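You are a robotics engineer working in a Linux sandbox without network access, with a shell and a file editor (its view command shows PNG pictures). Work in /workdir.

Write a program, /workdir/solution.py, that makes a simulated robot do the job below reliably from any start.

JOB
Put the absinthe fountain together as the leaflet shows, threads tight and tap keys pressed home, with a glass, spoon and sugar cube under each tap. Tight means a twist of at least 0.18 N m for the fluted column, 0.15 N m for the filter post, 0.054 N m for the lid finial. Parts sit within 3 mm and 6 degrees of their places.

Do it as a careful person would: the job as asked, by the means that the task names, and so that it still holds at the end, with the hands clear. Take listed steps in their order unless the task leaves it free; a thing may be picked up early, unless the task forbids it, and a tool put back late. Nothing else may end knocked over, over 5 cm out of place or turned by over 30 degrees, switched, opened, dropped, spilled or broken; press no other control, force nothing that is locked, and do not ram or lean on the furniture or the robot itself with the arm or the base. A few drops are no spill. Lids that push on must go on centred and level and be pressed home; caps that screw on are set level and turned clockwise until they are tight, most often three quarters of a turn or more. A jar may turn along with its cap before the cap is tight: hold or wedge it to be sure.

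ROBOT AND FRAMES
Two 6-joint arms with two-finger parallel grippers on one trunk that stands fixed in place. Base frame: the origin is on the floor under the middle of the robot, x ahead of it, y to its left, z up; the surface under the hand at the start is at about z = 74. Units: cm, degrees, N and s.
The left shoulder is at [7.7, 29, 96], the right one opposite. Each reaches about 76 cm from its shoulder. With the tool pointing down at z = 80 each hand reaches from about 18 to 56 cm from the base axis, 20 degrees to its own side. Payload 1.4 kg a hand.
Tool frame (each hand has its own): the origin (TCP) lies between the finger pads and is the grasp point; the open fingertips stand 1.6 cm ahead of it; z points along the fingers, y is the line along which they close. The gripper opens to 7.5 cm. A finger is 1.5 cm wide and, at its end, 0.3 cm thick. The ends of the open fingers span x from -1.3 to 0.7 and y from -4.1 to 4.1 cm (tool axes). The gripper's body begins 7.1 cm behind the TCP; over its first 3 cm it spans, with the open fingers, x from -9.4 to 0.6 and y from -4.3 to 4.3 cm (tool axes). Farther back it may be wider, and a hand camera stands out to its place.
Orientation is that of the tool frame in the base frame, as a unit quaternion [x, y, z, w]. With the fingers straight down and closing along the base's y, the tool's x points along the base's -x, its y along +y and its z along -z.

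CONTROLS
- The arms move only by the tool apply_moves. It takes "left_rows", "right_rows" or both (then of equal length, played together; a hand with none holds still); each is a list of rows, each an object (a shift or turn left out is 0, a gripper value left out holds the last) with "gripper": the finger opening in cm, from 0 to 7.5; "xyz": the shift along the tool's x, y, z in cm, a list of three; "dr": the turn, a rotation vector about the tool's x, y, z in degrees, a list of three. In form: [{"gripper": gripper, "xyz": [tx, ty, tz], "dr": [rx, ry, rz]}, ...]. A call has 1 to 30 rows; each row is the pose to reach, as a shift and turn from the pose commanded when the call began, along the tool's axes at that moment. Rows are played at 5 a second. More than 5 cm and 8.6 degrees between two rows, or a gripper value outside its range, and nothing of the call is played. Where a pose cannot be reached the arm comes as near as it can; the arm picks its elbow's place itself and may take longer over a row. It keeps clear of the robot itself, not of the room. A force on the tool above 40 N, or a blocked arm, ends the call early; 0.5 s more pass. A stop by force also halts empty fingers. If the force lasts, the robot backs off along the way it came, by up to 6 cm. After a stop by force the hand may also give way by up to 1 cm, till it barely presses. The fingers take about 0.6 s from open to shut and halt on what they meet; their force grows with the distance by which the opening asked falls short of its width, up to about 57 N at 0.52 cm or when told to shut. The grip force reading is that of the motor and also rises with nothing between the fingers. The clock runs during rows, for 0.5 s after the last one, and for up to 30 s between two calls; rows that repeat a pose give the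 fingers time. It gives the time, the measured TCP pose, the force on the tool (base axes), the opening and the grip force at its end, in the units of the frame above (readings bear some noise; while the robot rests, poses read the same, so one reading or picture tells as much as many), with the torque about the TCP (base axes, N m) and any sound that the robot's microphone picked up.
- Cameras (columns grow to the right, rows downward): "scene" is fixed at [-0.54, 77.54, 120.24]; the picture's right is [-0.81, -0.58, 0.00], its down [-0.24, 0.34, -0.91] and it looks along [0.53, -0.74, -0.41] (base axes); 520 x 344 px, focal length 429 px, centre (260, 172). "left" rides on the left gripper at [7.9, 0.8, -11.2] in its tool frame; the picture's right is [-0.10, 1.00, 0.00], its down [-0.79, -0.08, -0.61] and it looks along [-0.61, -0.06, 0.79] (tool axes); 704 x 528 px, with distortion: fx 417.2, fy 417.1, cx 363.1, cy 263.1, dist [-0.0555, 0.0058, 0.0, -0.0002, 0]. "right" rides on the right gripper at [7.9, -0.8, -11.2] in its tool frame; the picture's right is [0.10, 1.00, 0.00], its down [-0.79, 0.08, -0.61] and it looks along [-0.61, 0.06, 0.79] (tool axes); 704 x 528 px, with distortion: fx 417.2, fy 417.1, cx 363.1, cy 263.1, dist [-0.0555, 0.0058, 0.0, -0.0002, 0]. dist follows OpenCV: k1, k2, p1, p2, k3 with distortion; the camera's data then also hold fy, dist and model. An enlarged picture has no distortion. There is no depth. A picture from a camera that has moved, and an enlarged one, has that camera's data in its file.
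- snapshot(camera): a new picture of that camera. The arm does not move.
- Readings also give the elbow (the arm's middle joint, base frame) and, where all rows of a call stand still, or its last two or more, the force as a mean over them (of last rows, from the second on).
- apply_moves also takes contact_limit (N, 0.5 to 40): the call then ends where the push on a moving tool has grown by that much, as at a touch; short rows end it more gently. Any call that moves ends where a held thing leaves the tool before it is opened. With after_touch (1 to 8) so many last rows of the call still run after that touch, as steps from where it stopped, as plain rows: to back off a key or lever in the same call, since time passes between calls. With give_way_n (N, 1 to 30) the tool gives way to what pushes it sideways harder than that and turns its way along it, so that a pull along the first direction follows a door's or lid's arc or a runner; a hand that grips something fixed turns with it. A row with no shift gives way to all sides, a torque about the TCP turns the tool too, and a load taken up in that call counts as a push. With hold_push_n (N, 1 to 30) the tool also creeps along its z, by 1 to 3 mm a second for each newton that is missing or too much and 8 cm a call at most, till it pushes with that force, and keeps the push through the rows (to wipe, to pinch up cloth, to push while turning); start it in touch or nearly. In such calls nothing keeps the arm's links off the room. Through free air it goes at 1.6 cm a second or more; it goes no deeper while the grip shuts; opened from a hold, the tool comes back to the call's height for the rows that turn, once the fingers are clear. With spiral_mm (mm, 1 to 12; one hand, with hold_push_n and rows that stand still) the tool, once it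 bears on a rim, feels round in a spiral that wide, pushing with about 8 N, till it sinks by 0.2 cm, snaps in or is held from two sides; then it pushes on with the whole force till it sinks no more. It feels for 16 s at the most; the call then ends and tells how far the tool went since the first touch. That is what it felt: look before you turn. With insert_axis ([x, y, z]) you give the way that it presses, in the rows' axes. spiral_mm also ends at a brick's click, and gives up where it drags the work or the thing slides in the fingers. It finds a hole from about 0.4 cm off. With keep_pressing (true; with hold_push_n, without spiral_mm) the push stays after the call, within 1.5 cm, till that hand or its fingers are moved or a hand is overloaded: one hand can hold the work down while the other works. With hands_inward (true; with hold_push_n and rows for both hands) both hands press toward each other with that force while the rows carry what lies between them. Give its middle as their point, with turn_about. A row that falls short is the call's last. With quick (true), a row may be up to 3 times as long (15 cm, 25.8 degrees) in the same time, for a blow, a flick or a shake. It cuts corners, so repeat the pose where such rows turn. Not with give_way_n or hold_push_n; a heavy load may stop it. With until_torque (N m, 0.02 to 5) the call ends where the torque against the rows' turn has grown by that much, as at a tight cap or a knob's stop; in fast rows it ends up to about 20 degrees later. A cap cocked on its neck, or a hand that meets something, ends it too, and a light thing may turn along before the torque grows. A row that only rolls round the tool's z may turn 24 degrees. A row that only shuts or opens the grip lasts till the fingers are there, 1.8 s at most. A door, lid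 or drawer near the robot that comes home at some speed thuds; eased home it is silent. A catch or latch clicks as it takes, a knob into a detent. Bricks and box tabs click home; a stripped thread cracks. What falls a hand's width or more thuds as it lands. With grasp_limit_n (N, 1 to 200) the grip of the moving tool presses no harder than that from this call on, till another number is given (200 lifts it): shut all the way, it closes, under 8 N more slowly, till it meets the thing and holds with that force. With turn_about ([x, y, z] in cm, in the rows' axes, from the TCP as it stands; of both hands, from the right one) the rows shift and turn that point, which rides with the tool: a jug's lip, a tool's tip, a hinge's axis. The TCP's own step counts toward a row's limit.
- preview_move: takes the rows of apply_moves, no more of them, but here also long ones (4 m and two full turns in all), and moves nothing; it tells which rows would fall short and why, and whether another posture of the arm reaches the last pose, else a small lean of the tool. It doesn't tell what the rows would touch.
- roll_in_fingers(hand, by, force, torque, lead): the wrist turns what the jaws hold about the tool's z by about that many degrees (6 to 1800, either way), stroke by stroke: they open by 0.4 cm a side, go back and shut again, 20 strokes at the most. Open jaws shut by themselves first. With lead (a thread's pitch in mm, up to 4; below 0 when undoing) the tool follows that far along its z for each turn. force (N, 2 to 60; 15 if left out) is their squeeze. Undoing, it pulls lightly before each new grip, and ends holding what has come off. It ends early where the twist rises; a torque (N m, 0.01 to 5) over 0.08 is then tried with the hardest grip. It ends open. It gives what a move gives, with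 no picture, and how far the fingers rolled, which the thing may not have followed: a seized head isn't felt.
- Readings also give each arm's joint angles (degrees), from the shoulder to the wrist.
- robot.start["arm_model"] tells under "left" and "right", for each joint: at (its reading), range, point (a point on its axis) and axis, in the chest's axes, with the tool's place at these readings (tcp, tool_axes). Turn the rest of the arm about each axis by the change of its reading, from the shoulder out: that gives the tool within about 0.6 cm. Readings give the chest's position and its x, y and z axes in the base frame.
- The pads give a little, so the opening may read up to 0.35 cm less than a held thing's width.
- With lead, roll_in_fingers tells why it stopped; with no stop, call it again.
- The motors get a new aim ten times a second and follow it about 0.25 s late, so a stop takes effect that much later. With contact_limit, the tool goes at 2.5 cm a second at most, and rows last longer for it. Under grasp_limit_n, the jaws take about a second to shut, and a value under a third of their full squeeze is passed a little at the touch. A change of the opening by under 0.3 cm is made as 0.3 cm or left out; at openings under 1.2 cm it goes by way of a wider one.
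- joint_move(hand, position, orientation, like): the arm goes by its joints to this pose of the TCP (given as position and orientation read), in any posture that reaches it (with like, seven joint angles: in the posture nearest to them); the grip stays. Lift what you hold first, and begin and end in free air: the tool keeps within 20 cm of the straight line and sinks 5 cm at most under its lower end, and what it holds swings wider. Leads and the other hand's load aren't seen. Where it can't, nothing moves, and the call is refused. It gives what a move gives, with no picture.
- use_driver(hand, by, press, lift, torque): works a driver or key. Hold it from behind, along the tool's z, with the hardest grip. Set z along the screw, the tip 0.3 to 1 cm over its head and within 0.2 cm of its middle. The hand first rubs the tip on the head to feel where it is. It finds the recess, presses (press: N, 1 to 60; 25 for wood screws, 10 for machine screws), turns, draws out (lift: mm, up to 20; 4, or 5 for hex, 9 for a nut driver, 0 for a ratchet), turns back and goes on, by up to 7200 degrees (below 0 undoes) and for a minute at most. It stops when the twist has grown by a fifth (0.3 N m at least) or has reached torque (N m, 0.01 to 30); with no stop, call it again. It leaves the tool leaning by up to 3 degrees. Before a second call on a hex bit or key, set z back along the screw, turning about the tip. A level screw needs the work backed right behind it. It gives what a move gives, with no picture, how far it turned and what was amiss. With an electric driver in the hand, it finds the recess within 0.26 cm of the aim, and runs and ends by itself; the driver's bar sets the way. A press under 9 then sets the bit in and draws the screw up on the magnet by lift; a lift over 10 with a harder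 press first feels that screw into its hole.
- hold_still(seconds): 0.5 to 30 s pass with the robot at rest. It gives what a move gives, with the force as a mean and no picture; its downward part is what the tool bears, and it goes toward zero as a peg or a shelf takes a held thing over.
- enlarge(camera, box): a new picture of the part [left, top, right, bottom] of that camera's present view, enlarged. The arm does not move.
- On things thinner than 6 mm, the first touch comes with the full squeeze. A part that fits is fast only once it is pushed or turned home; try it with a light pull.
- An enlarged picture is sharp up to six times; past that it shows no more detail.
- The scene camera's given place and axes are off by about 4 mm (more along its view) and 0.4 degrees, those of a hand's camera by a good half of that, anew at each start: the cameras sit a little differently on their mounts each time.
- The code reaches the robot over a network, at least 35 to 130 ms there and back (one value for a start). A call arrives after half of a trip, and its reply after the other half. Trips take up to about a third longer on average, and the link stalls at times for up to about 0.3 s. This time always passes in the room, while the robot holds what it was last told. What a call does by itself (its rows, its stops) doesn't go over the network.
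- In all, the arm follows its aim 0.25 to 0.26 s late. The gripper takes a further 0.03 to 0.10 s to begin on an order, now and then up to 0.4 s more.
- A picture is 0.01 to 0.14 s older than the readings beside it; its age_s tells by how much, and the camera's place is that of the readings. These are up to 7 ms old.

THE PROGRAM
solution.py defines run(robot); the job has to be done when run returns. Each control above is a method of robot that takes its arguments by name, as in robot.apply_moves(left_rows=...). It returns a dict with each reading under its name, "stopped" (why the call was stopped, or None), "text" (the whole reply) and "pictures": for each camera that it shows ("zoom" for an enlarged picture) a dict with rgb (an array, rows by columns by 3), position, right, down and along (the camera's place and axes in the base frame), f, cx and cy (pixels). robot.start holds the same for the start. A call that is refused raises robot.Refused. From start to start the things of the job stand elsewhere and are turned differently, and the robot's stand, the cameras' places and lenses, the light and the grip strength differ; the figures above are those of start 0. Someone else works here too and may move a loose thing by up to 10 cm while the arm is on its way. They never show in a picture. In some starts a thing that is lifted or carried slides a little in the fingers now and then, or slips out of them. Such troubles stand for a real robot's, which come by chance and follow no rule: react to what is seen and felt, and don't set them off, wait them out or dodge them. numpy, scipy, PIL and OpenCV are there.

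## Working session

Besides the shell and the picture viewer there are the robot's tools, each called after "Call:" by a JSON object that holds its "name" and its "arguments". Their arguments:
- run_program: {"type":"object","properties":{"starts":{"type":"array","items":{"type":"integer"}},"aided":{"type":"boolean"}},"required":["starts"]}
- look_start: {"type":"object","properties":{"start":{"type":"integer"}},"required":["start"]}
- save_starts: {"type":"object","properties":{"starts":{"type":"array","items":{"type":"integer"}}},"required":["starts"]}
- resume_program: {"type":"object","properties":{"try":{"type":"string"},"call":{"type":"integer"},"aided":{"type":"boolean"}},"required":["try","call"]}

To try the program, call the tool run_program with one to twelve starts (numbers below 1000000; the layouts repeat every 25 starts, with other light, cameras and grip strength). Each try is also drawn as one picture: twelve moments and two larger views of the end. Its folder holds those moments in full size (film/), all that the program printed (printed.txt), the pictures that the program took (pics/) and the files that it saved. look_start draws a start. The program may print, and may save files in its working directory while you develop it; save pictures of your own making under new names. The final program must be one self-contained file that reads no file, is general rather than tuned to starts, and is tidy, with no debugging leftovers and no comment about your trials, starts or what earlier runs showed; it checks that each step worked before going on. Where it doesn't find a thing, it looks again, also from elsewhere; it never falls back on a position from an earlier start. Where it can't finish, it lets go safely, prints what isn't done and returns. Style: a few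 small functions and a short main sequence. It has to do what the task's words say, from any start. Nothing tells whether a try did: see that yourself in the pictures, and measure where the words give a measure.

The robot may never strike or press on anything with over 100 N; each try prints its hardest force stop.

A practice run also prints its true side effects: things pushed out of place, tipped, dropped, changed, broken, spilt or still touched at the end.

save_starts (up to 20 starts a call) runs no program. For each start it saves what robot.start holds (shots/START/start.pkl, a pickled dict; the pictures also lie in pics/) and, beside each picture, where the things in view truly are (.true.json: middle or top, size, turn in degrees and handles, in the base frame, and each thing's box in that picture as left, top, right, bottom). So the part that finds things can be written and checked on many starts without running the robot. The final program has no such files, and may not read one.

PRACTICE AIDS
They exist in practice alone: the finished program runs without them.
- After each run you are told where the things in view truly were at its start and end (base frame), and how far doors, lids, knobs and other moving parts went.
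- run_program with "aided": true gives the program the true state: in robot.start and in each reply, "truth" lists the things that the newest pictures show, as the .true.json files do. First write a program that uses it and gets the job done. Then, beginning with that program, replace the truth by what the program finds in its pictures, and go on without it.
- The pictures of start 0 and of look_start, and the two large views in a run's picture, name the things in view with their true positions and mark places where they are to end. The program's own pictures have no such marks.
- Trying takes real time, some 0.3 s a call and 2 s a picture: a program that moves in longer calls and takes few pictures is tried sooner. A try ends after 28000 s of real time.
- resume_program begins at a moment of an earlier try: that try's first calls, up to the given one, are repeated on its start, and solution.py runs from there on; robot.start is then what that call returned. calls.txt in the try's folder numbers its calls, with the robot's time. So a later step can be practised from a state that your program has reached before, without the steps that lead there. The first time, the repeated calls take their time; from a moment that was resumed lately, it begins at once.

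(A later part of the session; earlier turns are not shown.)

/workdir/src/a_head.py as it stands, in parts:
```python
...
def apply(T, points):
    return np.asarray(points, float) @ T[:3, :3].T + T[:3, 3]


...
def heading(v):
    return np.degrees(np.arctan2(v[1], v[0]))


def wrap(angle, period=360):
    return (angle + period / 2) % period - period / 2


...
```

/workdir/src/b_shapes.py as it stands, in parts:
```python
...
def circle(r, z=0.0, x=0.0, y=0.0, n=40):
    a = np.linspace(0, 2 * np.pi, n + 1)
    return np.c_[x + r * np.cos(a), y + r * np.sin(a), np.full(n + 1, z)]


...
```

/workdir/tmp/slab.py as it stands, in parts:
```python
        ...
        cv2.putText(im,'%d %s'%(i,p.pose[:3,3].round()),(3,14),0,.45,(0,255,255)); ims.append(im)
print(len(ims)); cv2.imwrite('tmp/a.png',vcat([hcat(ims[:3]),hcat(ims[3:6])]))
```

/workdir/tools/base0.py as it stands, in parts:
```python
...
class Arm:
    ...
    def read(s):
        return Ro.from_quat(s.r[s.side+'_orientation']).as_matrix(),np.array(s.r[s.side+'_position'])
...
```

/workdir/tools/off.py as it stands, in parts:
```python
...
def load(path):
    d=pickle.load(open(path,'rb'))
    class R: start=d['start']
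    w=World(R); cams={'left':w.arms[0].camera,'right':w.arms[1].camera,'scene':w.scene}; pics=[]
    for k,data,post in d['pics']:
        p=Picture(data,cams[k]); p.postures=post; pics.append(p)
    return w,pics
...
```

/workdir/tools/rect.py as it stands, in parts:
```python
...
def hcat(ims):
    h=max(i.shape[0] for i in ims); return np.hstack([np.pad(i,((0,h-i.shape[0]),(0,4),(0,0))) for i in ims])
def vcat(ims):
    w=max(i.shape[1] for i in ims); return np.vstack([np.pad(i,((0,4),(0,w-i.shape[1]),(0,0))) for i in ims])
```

```bash
cd /workdir; cat src/k_plan.py src/m_hands.py; cat tools/dev.py tools/lib.py tools/off.py tools/trace.py tools/why.py tmp/plan.py tmp/det.py; cat solution.py
```

```text
# ---------------------------------------------------------------- choosing grips

class Hold:
    """How a kind of part is held: at which point, with the fingertips how far beyond it, and how hard."""

    def __init__(self, point, depth, width, squeeze, pitches, yaws=(0,), period=15, spare=2.0, upward=False):
        self.point, self.depth, self.width, self.squeeze = point, depth, width, squeeze
        self.pitches, self.yaws, self.period, self.upward = pitches, yaws, period, upward
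        self.opening = min(WIDE, width + spare)

    def grip(self, pitch, yaw):
        """The tool's pose in the part's axes."""
        return aimed(self.point, yaw, pitch) @ pose((0.45 * self.depth - 0.22, 0, self.depth - 1.6))

    def away(self, T, distance=3.5):
        """The tool's pose T, drawn back from the part."""
        return rise(distance) @ T if self.upward else rise(0.15 * distance) @ T @ rise(-distance)


# The pitches are listed from the best liked on.
HOLDS = {
    "foot": Hold((0, 0, 2.05), 0.6, 2.6, 25, (55, 65, 48, 75, 42, 85)),
    "column": Hold((0, 0, 10.3), 0.9, 2.8, 30, (45, 38, 52, 30, 60, 20)),
    "knop": Hold((0, 0, 1.15), 0.6, 3.2, 15, (55, 48, 62, 42, 72)),
    "crosspiece": Hold((0, 0, 2.4), 0.7, 3.4, 40, (55, 48, 65, 40, 75), (0, 18, -18, 33, -33), 180, 1.6),
    "gasket": Hold((0, 0, 0.5), 0.3, 3.6, 6, (50, 42, 60, 70, 36)),
    "bowl": Hold((0, 4.3, 8.4), 1.0, 0.5, 15, (35, 42, 28, 50, 22), (0, 180), spare=1.8, upward=True),
    "post": Hold((0, 0, 6.9), 0.6, 2.6, 30, (40, 35, 48, 56), (90, -90), spare=1.2, upward=True),
    "lid": Hold((0, 0, 3.1), 0.6, 1.8, 35, (42, 36, 48, 32, 56)),
    "finial": Hold((0, 0, 0.7), 0.7, 2.3, 20, (0, 10, -10, 20, 30), (90, -90), spare=1.6),
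    "key": Hold((0, 0, 2.35), 0.35, 2.2, 30, (0, 10, -10, 20, 30, -20), (90, -90), 180, 1.6),
    "saucer": Hold((0, 0, 1.4), 0.6, 5.8, 15, (42, 48, 38, 55)),
    "glass": Hold((0, 0, 7.5), 1.2, 5.2, 12, (15, 20, 10, 25, 30)),
    "spoon": Hold((7.0, 0, 0.1), 0.7, 1.1, 20, (45, 38, 52, 60, 70), (180,), 360),
    "sugar": Hold((0, 0, 1.1), 0.4, 1.6, 6, (42, 36, 48, 55), period=90, spare=1.6),
}


def merit(space, hold, T, opening, lift):
    """How good it is to have the tool at T, to draw it back from there and to lift it; None if that can't be done."""
    arm = space.arm
    postures = [arm.solve(X) for X in (T, hold.away(T), rise(lift) @ T)]
    if any(q is None for q in postures):
        return None
    room = 1.5
    for q, width in zip(postures, (opening, opening, hold.width)):
        room = min(room, space.room(q, [width]))
        if room < 0.25:
            return None
    return np.log(room) + np.log(min(25, 2 + min(arm.slack(q) for q in postures)) / 25) - 0.004 * abs(postures[0][4] - 90)


def best_turn(space, hold, T, grip, opening, lift, turns):
    """The best way round for a part at T to be held in that grip, as (merit, turn), or None."""
    rated = [(merit(space, hold, T @ spin(turn) @ grip, opening, lift), turn) for turn in turns]
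    return max((x for x in rated if x[0] is not None), default=None)


def plan_carry(world, thing, goal, lift, base, pitches=None):
    """The best (merit, arm, grip, turn at the goal) with which one hand takes a thing to its goal, or None."""
    hold, plans = HOLDS[thing.kind], []
    turns = range(0, 360, hold.period)
    for arm in world.arms:
        start, end = Space(arm, touching=[thing], postures=()), Space(arm, touching=[thing, base], postures=())
        for (rank, pitch), yaw in itertools.product(enumerate(pitches or hold.pitches), hold.yaws):
            grip = hold.grip(pitch, yaw)
            first = best_turn(start, hold, thing.pose, grip, hold.opening, 2.5, turns if lean(thing.pose) < 30 else [0])
            last = first and best_turn(end, hold, goal, grip, hold.width + 1, lift, turns if lean(goal) < 30 else [0])
            if last:
                plans.append((first[0] + last[0] - 0.12 * rank, arm, spin(first[1]) @ grip, last[1] - first[1]))
    return max(plans, key=lambda plan: plan[0], default=None)


def lookouts(arm, point):
    """Tool poses from which the hand's camera sees a point, each with the direction in which it looks."""
    for yaw, slope, far in itertools.product(range(-120, 121, 15), (12, 25, 40), (26, 34, 42)):
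        sight = aimed(point, yaw, slope)[:3, 2]
        T = aimed((0, 0, 0), yaw, slope + 24)
        yield moved(T, point - far * sight - (T @ arm.camera.local)[:3, 3]), sight


def watch(world, worker, point, tools):
    """Takes the other arm out of the way of some tool poses, to where it sees a point from aside of the first."""
    arm, postures = worker.other, [q for q in map(worker.solve, tools) if q is not None]
    space, ahead = Space(arm, postures=postures), unit(point - (tools[0] @ worker.camera.local)[:3, 3])
    solids = [(t.shape, t.pose) for t in world.things if t.kind == "leaflet"] + worker.bodywork(postures[0])
    spots = point + circle(1.2, n=8)[:-1]

    def worth(T):
        q, camera = arm.solve(T), T @ arm.camera.local
        if q is None or arm.slack(q) < 2 or space.room(q) < 4:
            return 0
        seen = arm.camera.lens.project(apply(inv(camera), point))
        hidden = np.any([shape.hides(apply(inv(X), spots), apply(inv(X), camera[:3, 3])) for shape, X in solids], 0)
        sight = point - camera[:3, 3]
        return ((0.1 + norm(np.cross(unit(sight), ahead))) * (1 - hidden.mean()) * (30 / norm(sight)) ** 0.4
                * (0.6 + 0.4 * norm(unit(sight)[:2])) * (40 < seen[0] < 660 and 40 < seen[1] < 260))

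    rated = sorted(((worth(T), T) for T, _ in lookouts(arm, point)), key=lambda x: -x[0])
    if worth(arm.tool.pose) > 0.85 * rated[0][0]:
        return
    for T in [T for value, T in rated[:12:4] if value > 0.3]:
        try:
            return arm.travel(T, 0)
        except Failed:
            world.park(worker)
    world.park(arm)


# ---------------------------------------------------------------- picking and placing

def points_of(thing):
    return apply(thing.pose, thing.shape.cloud[::len(thing.shape.cloud) // 150 + 1])


def pick(world, arm, thing, grip):
    """Takes a thing in that grip and lifts it."""
    hold = HOLDS[thing.kind]
    arm.travel(hold.away(thing.pose @ grip), hold.opening)
    thing.loosen([0, 0, 1, 0.15, 0.15, 0])
    if world.look([arm.camera], [thing], points_of(thing))[thing] < 0.33:
        raise Failed(f"the {thing.kind} is not where it was")
    arm.glide(hold.away(thing.pose @ grip, 1))
    world.look([arm.camera], [thing], points_of(thing))
    arm.settle(thing.pose @ grip, near=0.12, tries=3)
    arm.grip(0, hold.squeeze)
    if abs(arm.opening - hold.width) > 0.6:
        raise Failed(f"missed the {thing.kind}")
    thing.hand_over(arm.tool)
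    thing.loosen([1.5, 1.5, 2, 0.08, 0.15, 0.08])
    arm.held = thing
    arm.slide(rise(2.5) @ arm.tool.pose, 0.5)
    world.look([arm.camera], [thing], points_of(thing))


def align(world, arm, base, seat, height, near):
    """Brings the held thing to that height over its seat on the base."""
    thing = arm.held
    for _ in range(4):
        above = base.pose @ rise(height) @ seat
        focus = np.r_[above[:3, 3] + circle(2.2, 1.2, n=12), above[:3, 3] + circle(2.2, -1.8, n=12)]
        world.look([arm.camera, arm.other.camera], [base, thing], focus)
        above = base.pose @ rise(height) @ seat
        miss = apply(inv(above), thing.position)
        if norm(miss[:2]) < near and abs(miss[2]) < 0.3 and norm(turn_of(inv(above) @ thing.pose)) < 1.5:
            return
        arm.settle(above @ inv(thing.local), thing.local[:3, 3], near * 0.7)


def lower(arm, base, seat, height, push, step=0.25):
    """Lowers the held thing to that height over its seat; gives the height that it got to."""
    arm.slide(base.pose @ rise(height) @ seat @ inv(arm.held.local), step, push)
    return (inv(base.pose) @ arm.held.pose)[2, 3] - seat[2, 3]


def insert(world, arm, base, seat, entry):
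    """Threads the held thing onto its seat, from the height at which the two first meet."""
    thing = arm.held
    arm.travel(base.pose @ rise(entry + 1) @ seat @ inv(thing.local))
    thing.loosen([2, 2, 2, 0.15, 0.05, 0.15])
    for attempt in range(6):
        align(world, arm, base, seat, entry + 0.35, 0.08)
        if lower(arm, base, seat, max(0, entry - 0.9), 1.5) < entry - 0.4:
            if lower(arm, base, seat, 0, 3, 0.4) < 0.3:
                return
        arm.slide(base.pose @ rise(entry + 0.5) @ seat @ inv(thing.local), 0.4)
        thing.loosen([1, 1, 1, 0.08, 0.04, 0.08])
    raise Failed(f"the {thing.kind} does not go in")


def release(world, arm, base, seat):
    """Lets go of the held thing, which is to stay at its seat on the base, and draws back."""
    thing, hold = arm.held, HOLDS[arm.held.kind]
    thing.put(base, seat, [0.7, 0.7, 2, 0.1, 0.1, 0.15])
    arm.held = None
    arm.follow([arm.tool.angles])
    arm.grip(min(WIDE, hold.width + 1))
    arm.glide(hold.away(arm.tool.pose), 0.7)
    return world.look([arm.camera, arm.other.camera], [base, thing], points_of(thing))[thing]


def carry(world, thing, base, seat, entry):
    plan = plan_carry(world, thing, base.pose @ seat, entry + 1, base)
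    if plan is None:
        raise Failed(f"can't reach the {thing.kind}")
    _, arm, grip, turn = plan
    seat = seat @ spin(turn)
    goal = base.pose @ seat
    watch(world, arm, goal[:3, 3] + entry * UP, [rise(entry) @ goal @ grip, goal @ grip, thing.pose @ grip])
    pick(world, arm, thing, grip)
    insert(world, arm, base, seat, entry)
    return arm, seat
exec(open('/workdir/tools/lib.py').read())
import traceback, io
DEV=dict(calls=0,pics=0,log=None,t0=time.time(),rt=0,truth=None,save=True,last=None)
def log(*a):
    if DEV['log'] is None: DEV['log']=open('log.txt','w')
    print('[%d]'%DEV['calls'],*a,file=DEV['log'],flush=True)
class Rec:
    def __init__(s,robot): s.r=robot; s.start=robot.start; s.Refused=robot.Refused
    def __getattr__(s,n):
        def f(**k):
            t=time.time()
            try: r=getattr(s.r,n)(**k)
            finally: DEV['calls']+=1; DEV['rt']+=time.time()-t
            if 'truth' in r: DEV['truth']=r['truth']['things'] if isinstance(r['truth'],dict) else r['truth']
            if n in('snapshot','enlarge'): DEV['pics']+=1
            else:
                DEV['last']=r
                for line in r['text'].splitlines():
                    if any(w in line.lower() for w in('sound','heard','click','thud','crack','stopp')): log('TEXT',line)
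            return r
        return f
class Pick(pickle.Pickler):
    def persistent_id(s,o):
        if isinstance(o,Shape): return ([k for k,v in SHAPES.items() if v is o]+['none'])[0]
        if isinstance(o,Rec): return 'robot'
class Unp(pickle.Unpickler):
    def persistent_load(s,k): return s.robot if k=='robot' else SHAPES.get(k)
    def find_class(s,m,n): return globals()[n] if n in ('World','Arm','Body','Joints','Filter','Picture','Job') else super().find_class(m,n)
def checkpoint(w,name):
    import types
    m=sys.modules.setdefault(World.__module__,types.ModuleType(World.__module__))
    for c in(World,Arm,Body,Joints,Filter,Picture): setattr(m,c.__name__,c)
    key=tuple(round(float(v),2) for a in('left','right') for v in DEV['last'][a+'_position'])
    with open('ck_%s_%d.pkl'%(name,DEV['calls']),'wb') as f: pickle.dump((key,DEV['calls'],DEV['last']['time_s']),f); Pick(f).dump(w)
    log('CHECKPOINT',name); print('ck',name,DEV['calls'],end='; ')
def resume(robot):
    key=np.array([v for a in('left','right') for v in robot.start.get(a+'_position',[0]*3)])
    for p in sorted(glob.glob('/workdir/runs/*/ck_*.pkl'),reverse=True):
        with open(p,'rb') as f:
            k,n,t=pickle.load(f)
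            if abs(key-k).max()<.05:
                u=Unp(f); u.robot=robot; w=u.load(); DEV['calls']=n; DEV['last']=robot.start; print('resumed',p[14:]); return w
    raise SystemExit('no checkpoint')
def mark(w,name):
    r=w.robot.hold_still(seconds=.5)
    for a in w.arms: a.sense(r)
    checkpoint(w,name)
_measure=World.measure
def measure(w,picture,thing,*a,**k):
    before=inv(picture.camera.pose)@thing.pose
    fit=_measure(w,picture,thing,*a,**k)
    if not hasattr(picture,'free') and DEV['save']:
        if not hasattr(picture,'im'): picture.im=bgr(picture); picture.n=DEV['calls']; picture.fits=[]
        bl=w.blockers(picture.camera,thing)
        px=visible_edges(picture,thing.shape,fit.pose,bl)[0]
        for u in px: cv2.circle(picture.im,tuple((u*16).astype(int)),22,(0,255,0) if fit.used else (0,0,255),-1,cv2.LINE_AA,4)
        os.makedirs('ov',exist_ok=True); cv2.imwrite('ov/%04d.jpg'%picture.n,picture.im)
        d=apply(fit.pose,thing.shape.middle)-apply(before,thing.shape.middle)
        log('  see',picture.camera.kind,thing.kind,'%.2f n=%d'%(fit.score,fit.count),'shift',d,'turn %.1f'%norm(fit.twist[:3]))
        picture.fits.append((thing.kind,fit.pose,fit.score,[(t.kind,inv(picture.camera.pose)@t.pose) for t in w.things if t is not thing],[T for s,T in bl[-11:]]))
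        with open('ov/%04d.pkl'%picture.n,'wb') as f: pickle.dump(dict(f=picture.f,centre=picture.centre,warp=picture.warp,cam=picture.camera.kind,pose=picture.camera.pose,fits=picture.fits,jpg=cv2.imencode('.jpg',picture.rgb,[1,95])[1]),f)
    return fit
World.measure=measure
def traced(name,show=lambda *a,**k:''):
    owner,attr=(globals()[name.split('.')[0]],name.split('.')[1]) if '.' in name else (None,name)
    f=getattr(owner,attr) if owner else globals()[attr]
    def g(*a,**k):
        try: r=f(*a,**k)
        except Failed as e: log(attr,'FAILED',e); raise
        log(attr,show(r,*a,**k)); return r
    setattr(owner,attr,g) if owner else globals().__setitem__(attr,g)
def miss(arm,goal): return 'miss %s %.1fdeg'%(arm.tool.pose[:3,3]-goal[:3,3],norm(turn_of(inv(goal)@arm.tool.pose)))
traced('Arm.slide',lambda r,arm,goal,*a,**k:'%s %s %s F%s'%(arm.name,miss(arm,goal),a,np.array(r[arm.name+'_ft_force'])))
traced('Arm.travel',lambda r,arm,goal,*a,**k:'%s to %s %s'%(arm.name,goal[:3,3],miss(arm,goal)))
traced('Arm.grip',lambda r,arm,*a,**k:'%s %s -> %.2f %.1fN'%(arm.name,a,arm.opening,DEV['last'][arm.name+'_grasp_force']))
for _f in sorted(glob.glob('/workdir/tools/trace*.py')): exec(open(_f).read())
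def begin(robot):
    robot=Rec(robot)
    if robot.start.get('time_s',1)>0: return resume(robot)
    w=World(robot); pics=w.survey(); take_stock(w,pics)
    r=robot.hold_still(seconds=.5)
    for a in w.arms: a.sense(r)
    pl=w.things[0]
    if pl.pose[1,0]<0: pl.put(None,pl.local@spin(180),[.1,.1,.3,.15,.15,.05])
    checkpoint(w,'stock'); return w
def guard(f):
    def run(robot):
        try: f(begin(robot))
        except Failed as e: print('FAILED',e); log(traceback.format_exc())
        print('calls',DEV['calls'],'pics',DEV['pics'],'real %.0f robot %.0f'%(time.time()-DEV['t0'],DEV['rt']))
    return run
def get(w,kind): return [t for t in w.things if t.kind==kind][0]
import sys,pickle,json,time,glob,os
sys.path.insert(0,'/workdir/tools')
for _f in sorted(glob.glob('/workdir/src/[a-y]_*.py')): exec(compile(open(_f).read(),_f,'exec'))
from rect import hcat,vcat
np.set_printoptions(precision=2,suppress=True,linewidth=200)
def overlay(im,picture,shape,T,blockers=(),col=(0,0,255),sc=1):
    px,_,_=visible_edges(picture,shape,T,blockers)
    for u in px: cv2.circle(im,tuple((((u+.5)*sc-.5)*16).astype(int)),8,col,-1,cv2.LINE_AA,4)
    return px
def bgr(p,sc=1,g=1.3): return cv2.resize(np.clip(p.rgb[:,:,::-1]*g,0,255).astype(np.uint8),None,fx=sc,fy=sc,interpolation=cv2.INTER_CUBIC if sc>=1 else cv2.INTER_AREA)
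def campose(c):
    T=np.eye(4); T[:3,:3]=Rotation.from_matrix(np.c_[c['right'],c['down'],c['along']]).as_matrix(); T[:3,3]=c['position']; return T
KIND={'marble plinth':'plinth','bell foot':'foot','green knop':'knop','tap crosspiece':'crosspiece','rubber gasket':'gasket','fountain bowl':'bowl','domed lid':'lid','pewter saucer':'saucer','absinthe glass':'glass','slotted spoon':'spoon','sugar cube':'sugar','fluted column':'column'}
def truth(s):
    out={}
    for c in['scene','left','right']:
        for t in json.load(open(f'/workdir/shots/{s}/pics/000_{c}.true.json'))['things']:
            if t['name'] in KIND:
                T=pose(t['centre'][:2]+[t['foot_top_z'][0]],(0,0,t['yaw']))
                if 'spoon' in t['name']: T=T@pose((-2.78,0,0))
                out[str(t['centre'])]=(KIND[t['name']],T)
    return list(out.values())
def scatter(x,y,xl,yl,w=260,h=260,grid=.5,title=''):
    im=np.full((h,w,3),255,np.uint8); X=lambda v:int((v-xl[0])/(xl[1]-xl[0])*w); Y=lambda v:int(h-(v-yl[0])/(yl[1]-yl[0])*h)
    for g in np.arange(-40,41)*grid:
        c=(0,0,0) if g==0 else (215,215,215); cv2.line(im,(X(g),0),(X(g),h),c); cv2.line(im,(0,Y(g)),(w,Y(g)),c)
    for a,b in zip(x,y): cv2.circle(im,(X(a),Y(b)),2,(200,0,0),-1)
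    cv2.putText(im,title,(3,12),0,.4,(0,0,200)); cv2.rectangle(im,(0,0),(w-1,h-1),(0,0,0)); return im
exec(open('/workdir/tools/lib.py').read())
def load(path):
    d=pickle.load(open(path,'rb'))
    class R: start=d['start']
    w=World(R); cams={'left':w.arms[0].camera,'right':w.arms[1].camera,'scene':w.scene}; pics=[]
    for k,data,post in d['pics']:
        p=Picture(data,cams[k]); p.postures=post; pics.append(p)
    return w,pics
SURVEYS={int(p.split('start')[1].split('/')[0]):p for p in sorted(glob.glob('/workdir/runs/*/survey.pkl'))}
traced('lower',lambda r,arm,base,seat,h,*a:'to %.2f got %.2f lateral %s'%(h,r,(inv(base.pose@seat)@arm.held.pose)[:2,3]))
traced('align',lambda r,w,arm,base,seat,h,near:'%s'%untwist(inv(base.pose@rise(h)@seat)@arm.held.pose))
traced('plan_carry',lambda r,w,th,*a,**k:'%s %s'%(th.kind,r and '%s pitch %.0f merit %.1f'%(r[1].name,np.degrees(np.arcsin(-r[2][2,2])),r[0])))
traced('release',lambda r,w,arm,base,seat:'score %.2f'%r)
def why(w,arm,T,opening,spared=()):
    q=inverse(arm.side,inv(arm.shoulder.pose)@T)
    if q is None: return 'far'
    if arm.slack(q)<=0: return 'limit %s'%q.round()
    frames=arm.shoulder.pose@links(arm.side,q); X=frames[-1]@HOME_TOOL
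    f=np.concatenate([(FINGER_BALLS+(0,opening/2,0,0))*(1,s,1,1) for s in (1,-1)]); out=[]
    for name,Y,b in [('finger',X,f),('palm',X,PALM_BALLS)]+[('link%d'%k,frames[k],b) for k,b in LINK_BALLS.items()]:
        p=apply(Y,b[:,:3])
        gs=[(t.kind,cKDTree(apply(t.pose,t.shape.cloud)).query(p)[0]-b[:,3]) for t in w.things if not(name=='finger' and t in spared)]
        gs+=[('slab',SLAB.gap(p)-.3-b[:,3]),('table',.3+5*(p[:,2]-TABLE) if name=='finger' else p[:,2]-TABLE-b[:,3])]
        out+=[(g.min(),name,k,b[g.argmin(),:3]) for k,g in gs]
    return '; '.join('%.2f %s-%s %s'%(g,n,k,p.round(1)) for g,n,k,p in sorted(out,key=lambda x:x[0])[:2])
exec(open('/workdir/tools/off.py').read())
import sys
def stock(s):
    w,pics=load(SURVEYS[s]); w.recall(pics[0].postures)
    for k,T in pickle.load(open(f'tmp/det{s}.pkl','rb')): w.things.append(Body(w.belief,k,T,np.zeros(6)))
    pl=w.things[0]
    if pl.pose[1,0]<0: pl.local=pl.local@spin(180)
    return w
GO=[('foot',0,1.6,4.4),('column',0,3.8,2.2),('knop',0,14.4,8),('crosspiece',0,16,6.4),('gasket',0,19,3.4),('bowl',0,19.5,3),('post',0,19.9,2.5),('lid',0,27.9,1.6),('finial',0,31.3,2),
('key',10,17.7,2.3),('key',-10,17.7,2.3),('saucer',10,1.3,1.2),('saucer',-10,1.3,1.2),('glass',10,1.6,1.8),('glass',-10,1.6,1.8),('spoon',10,12.1,.8),('spoon',-10,12.1,.8),('sugar',10,12.3,.8),('sugar',-10,12.3,.8)]
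if __name__=='__main__':
  for s in map(int,sys.argv[1:]):
    w=stock(s); pl=w.things[0]; done=[]; base=pl; t=time.time(); out=''
    for k,x,z,lift in GO:
        th=[t for t in w.things if t.kind==k and t not in done]; th=max(th,key=lambda t:t.position[1]*np.sign(x))
        goal=pl.pose@pose((x,0,z))@spin(90*(k=='spoon'))
        if x: base=min([t for t in done if t.kind=={'key':'crosspiece','glass':'saucer','spoon':'glass','sugar':'spoon'}.get(k)] or [pl],key=lambda t:norm(t.position-goal[:3,3]))
        p=plan_carry(w,th,goal,lift,base)
        out+=' %s:%s'%(k[:4],'NONE' if p is None else '%s%.0f/%.1f'%(p[1].name[0],np.degrees(np.arcsin(-p[2][2,2])),p[0]))
        th.local=goal; done.append(th); base=th
    print(s,'%.0fs'%(time.time()-t),out)
exec(open('/workdir/tools/off.py').read())
import sys
for s in map(int,sys.argv[1:]):
    w,pics=load(SURVEYS[s]); t=time.time()
    take_stock(w,pics[:20]); tr=truth(s%25); out=''
    pl=w.things[0].pose; T0=[T for k,T in tr if k=='plinth'][0]; 
    if abs(wrap(heading(pl[:,0])-heading(T0[:,0])))>90: T0=T0@spin(180)
    C=T0@inv(pl)
    for th in w.things[1:]:
        d=[norm((T[:3,3]-apply(C,th.position))[:2]) for k,T in tr if k==th.kind]
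        out+=' %s %.2f%s'%(th.kind[:5],th.fit,'/%.1f'%min(d) if d else '')
    print(s,'%.0fs'%(time.time()-t),out)
    pickle.dump([(t.kind,t.pose) for t in w.things],open(f'tmp/det{s}.pkl','wb'))
    ims=[]
    for th in w.things:
        if th.kind in('plinth','saucer','knop','sugar','gasket'): continue
        for p in pics[:20]: w.place(p)
        c=apply(th.pose,th.shape.middle); v=best_views(pics[:20],th.shape,th.pose,1)
        if not v: continue
        p=v[0]; u=p.project(apply(inv(p.pose),c)); r=min(300,int(th.shape.radius*1.25*p.f/norm(p.pose[:3,3]-c))); sc=130/(2*r)
        im=bgr(p,sc); overlay(im,p,th.shape,inv(p.pose)@th.pose,sc=sc); ims.append(cv2.getRectSubPix(im,(130,130),tuple(map(float,u*sc))))
    cv2.imwrite(f'tmp/det{s}.png',vcat([hcat(ims[:8]),hcat(ims[8:])]))
exec(open('/workdir/tools/lib.py').read()); exec(open('/workdir/tools/rec.py').read())
def run(robot):
    t=time.time(); robot=Rec(robot); w=World(robot)
    pics=w.survey(); pics.append(w.take(w.scene))
    data=[list(r['pictures'].values())[0] for n,k,r in robot.log if n=='snapshot']
    pickle.dump(dict(start=robot.start,pics=[(p.camera.kind,d,p.postures) for p,d in zip(pics,data)]),open('survey.pkl','wb'))
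```

```bash
cd /workdir; ls; ls start0/pics; ls tmp | head -100; ls runs | tr '\n' ' '
```

```text
pics
runs
shots
solution.py
src
start0
tmp
tools
000_left.json
000_left.png
000_right.json
000_right.png
000_scene.json
000_scene.png
a.png
al
align.pkl
b.png
boot.py
c.png
crop.py
det.py
det.txt
det0.pkl
det0.png
det1.pkl
det1.png
det10.pkl
det10.png
det11.pkl
det11.png
det12.pkl
det12.png
det13.pkl
det13.png
det14.pkl
det14.png
det15.pkl
det15.png
det16.pkl
det16.png
det18.pkl
det18.png
det19.pkl
det19.png
det2.pkl
det2.png
det3.pkl
det3.png
det34.pkl
det34.png
det4.pkl
det4.png
det42.pkl
det42.png
det5.pkl
det5.png
det6.pkl
det6.png
det7.pkl
det7.png
det8.pkl
det8.png
id.py
id2.py
mask_left.png
mask_right.png
plan.py
sc0.png
sc1.png
slab.py
surv.py
t1.py
top.py
top2.py
tri.py
trk.py
why1.py
002_start0 003_start0 004_start13 004_start2 005_start0 006_start0 007_start0 008_start0 009_start0 010_start4 010_start8 011_start0 011_start1 011_start13 011_start15 011_start34 011_start4 011_start42 011_start6 012_start0 012_start13 013_start0 014_start0 015_start0 016_start10 016_start11 016_start12 016_start14 016_start16 016_start18 016_start19 016_start2 016_start3 016_start5 016_start7 
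```

View /workdir/start0/pics/000_scene.png

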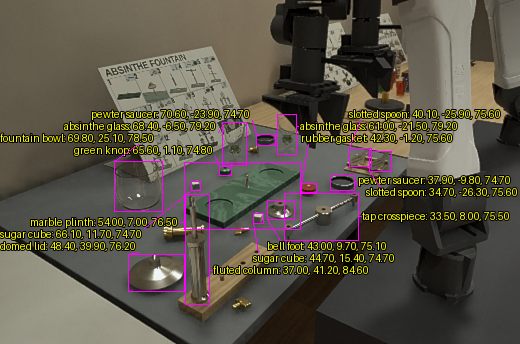

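```bash
cd /workdir; export OMP_NUM_THREADS=1 OPENBLAS_NUM_THREADS=1; cat > tmp/maps.py <<'E'
exec(open('/workdir/tools/lib.py').read())
def draw(things,title='',sc=3.2):
    im=np.full((int(82*sc),int(122*sc),3),255,np.uint8)
    P=lambda p:np.c_[(58-p[:,1])*sc,(92-p[:,0])*sc]
    col={'plinth':(60,140,60),'leaflet':(200,200,200),'rack':(120,170,220),'rest':(220,220,160),'bowl':(255,160,0),'glass':(255,200,120),'post':(0,160,255),'key':(0,0,255),'finial':(255,0,255),'knop':(0,200,0),'sugar':(0,0,0),'gasket':(0,0,150)}
    for k,T in things:
        h=cv2.convexHull(P(apply(T,SHAPES[k].cloud)).astype(np.int32))
        cv2.fillConvexPoly(im,h,col.get(k,(150,150,150)))
    for k,T in things:
        if k in('lid','foot','saucer','column'): cv2.putText(im,k[0],tuple((P(T[None,:3,3])[0]+(-3,3)).astype(int)),0,.35,(0,0,0))
    for s in(1,-1): cv2.circle(im,tuple(P(np.array([[6,30*s]]))[0].astype(int)),int(62*sc),(200,200,255))
    cv2.putText(im,title,(3,14),0,.5,(0,0,200)); cv2.rectangle(im,(0,0),(im.shape[1]-1,im.shape[0]-1),(0,0,0)); return im
if __name__=='__main__':
    S=[0,1,2,3,4,5,6,7,8,34,10,11,12,13,14,15,16,42,18,19]
    ims=[draw(pickle.load(open(f'tmp/det{s}.pkl','rb')),str(s)) for s in S]
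    cv2.imwrite('tmp/a.png',vcat([hcat(ims[i:i+4]) for i in range(0,20,4)]))
    for s in S:
        d=pickle.load(open(f'tmp/det{s}.pkl','rb')); T=d[0][1]; print(s,T[:2,3].round(1),round(wrap(heading(T[:,0])-90,180)),end=' | ')
E
python3 tmp/maps.py
```

```text
0 [53.   7.7] 1 | 1 [ 60.5 -18.6] 0 | 2 [48.9  2.3] 0 | 3 [48.4 -3.2] 5 | 4 [38.8 -3.2] 0 | 5 [41.9  1. ] -1 | 6 [39.2 -6.7] 1 | 7 [43.8  7.7] 0 | 8 [66.1  0.5] 23 | 34 [53.6  3.2] -1 | 10 [46.9 -3.1] 3 | 11 [59.6 -3.8] -5 | 12 [48.3  6.1] 0 | 13 [ 55.2 -13. ] 0 | 14 [41.7  7. ] -5 | 15 [42.6 -7.4] 0 | 16 [43.6  4.7] 0 | 42 [43.5  2.2] 0 | 18 [48.9  2.2] 1 | 19 [43.7 -7.8] 0 | 
```

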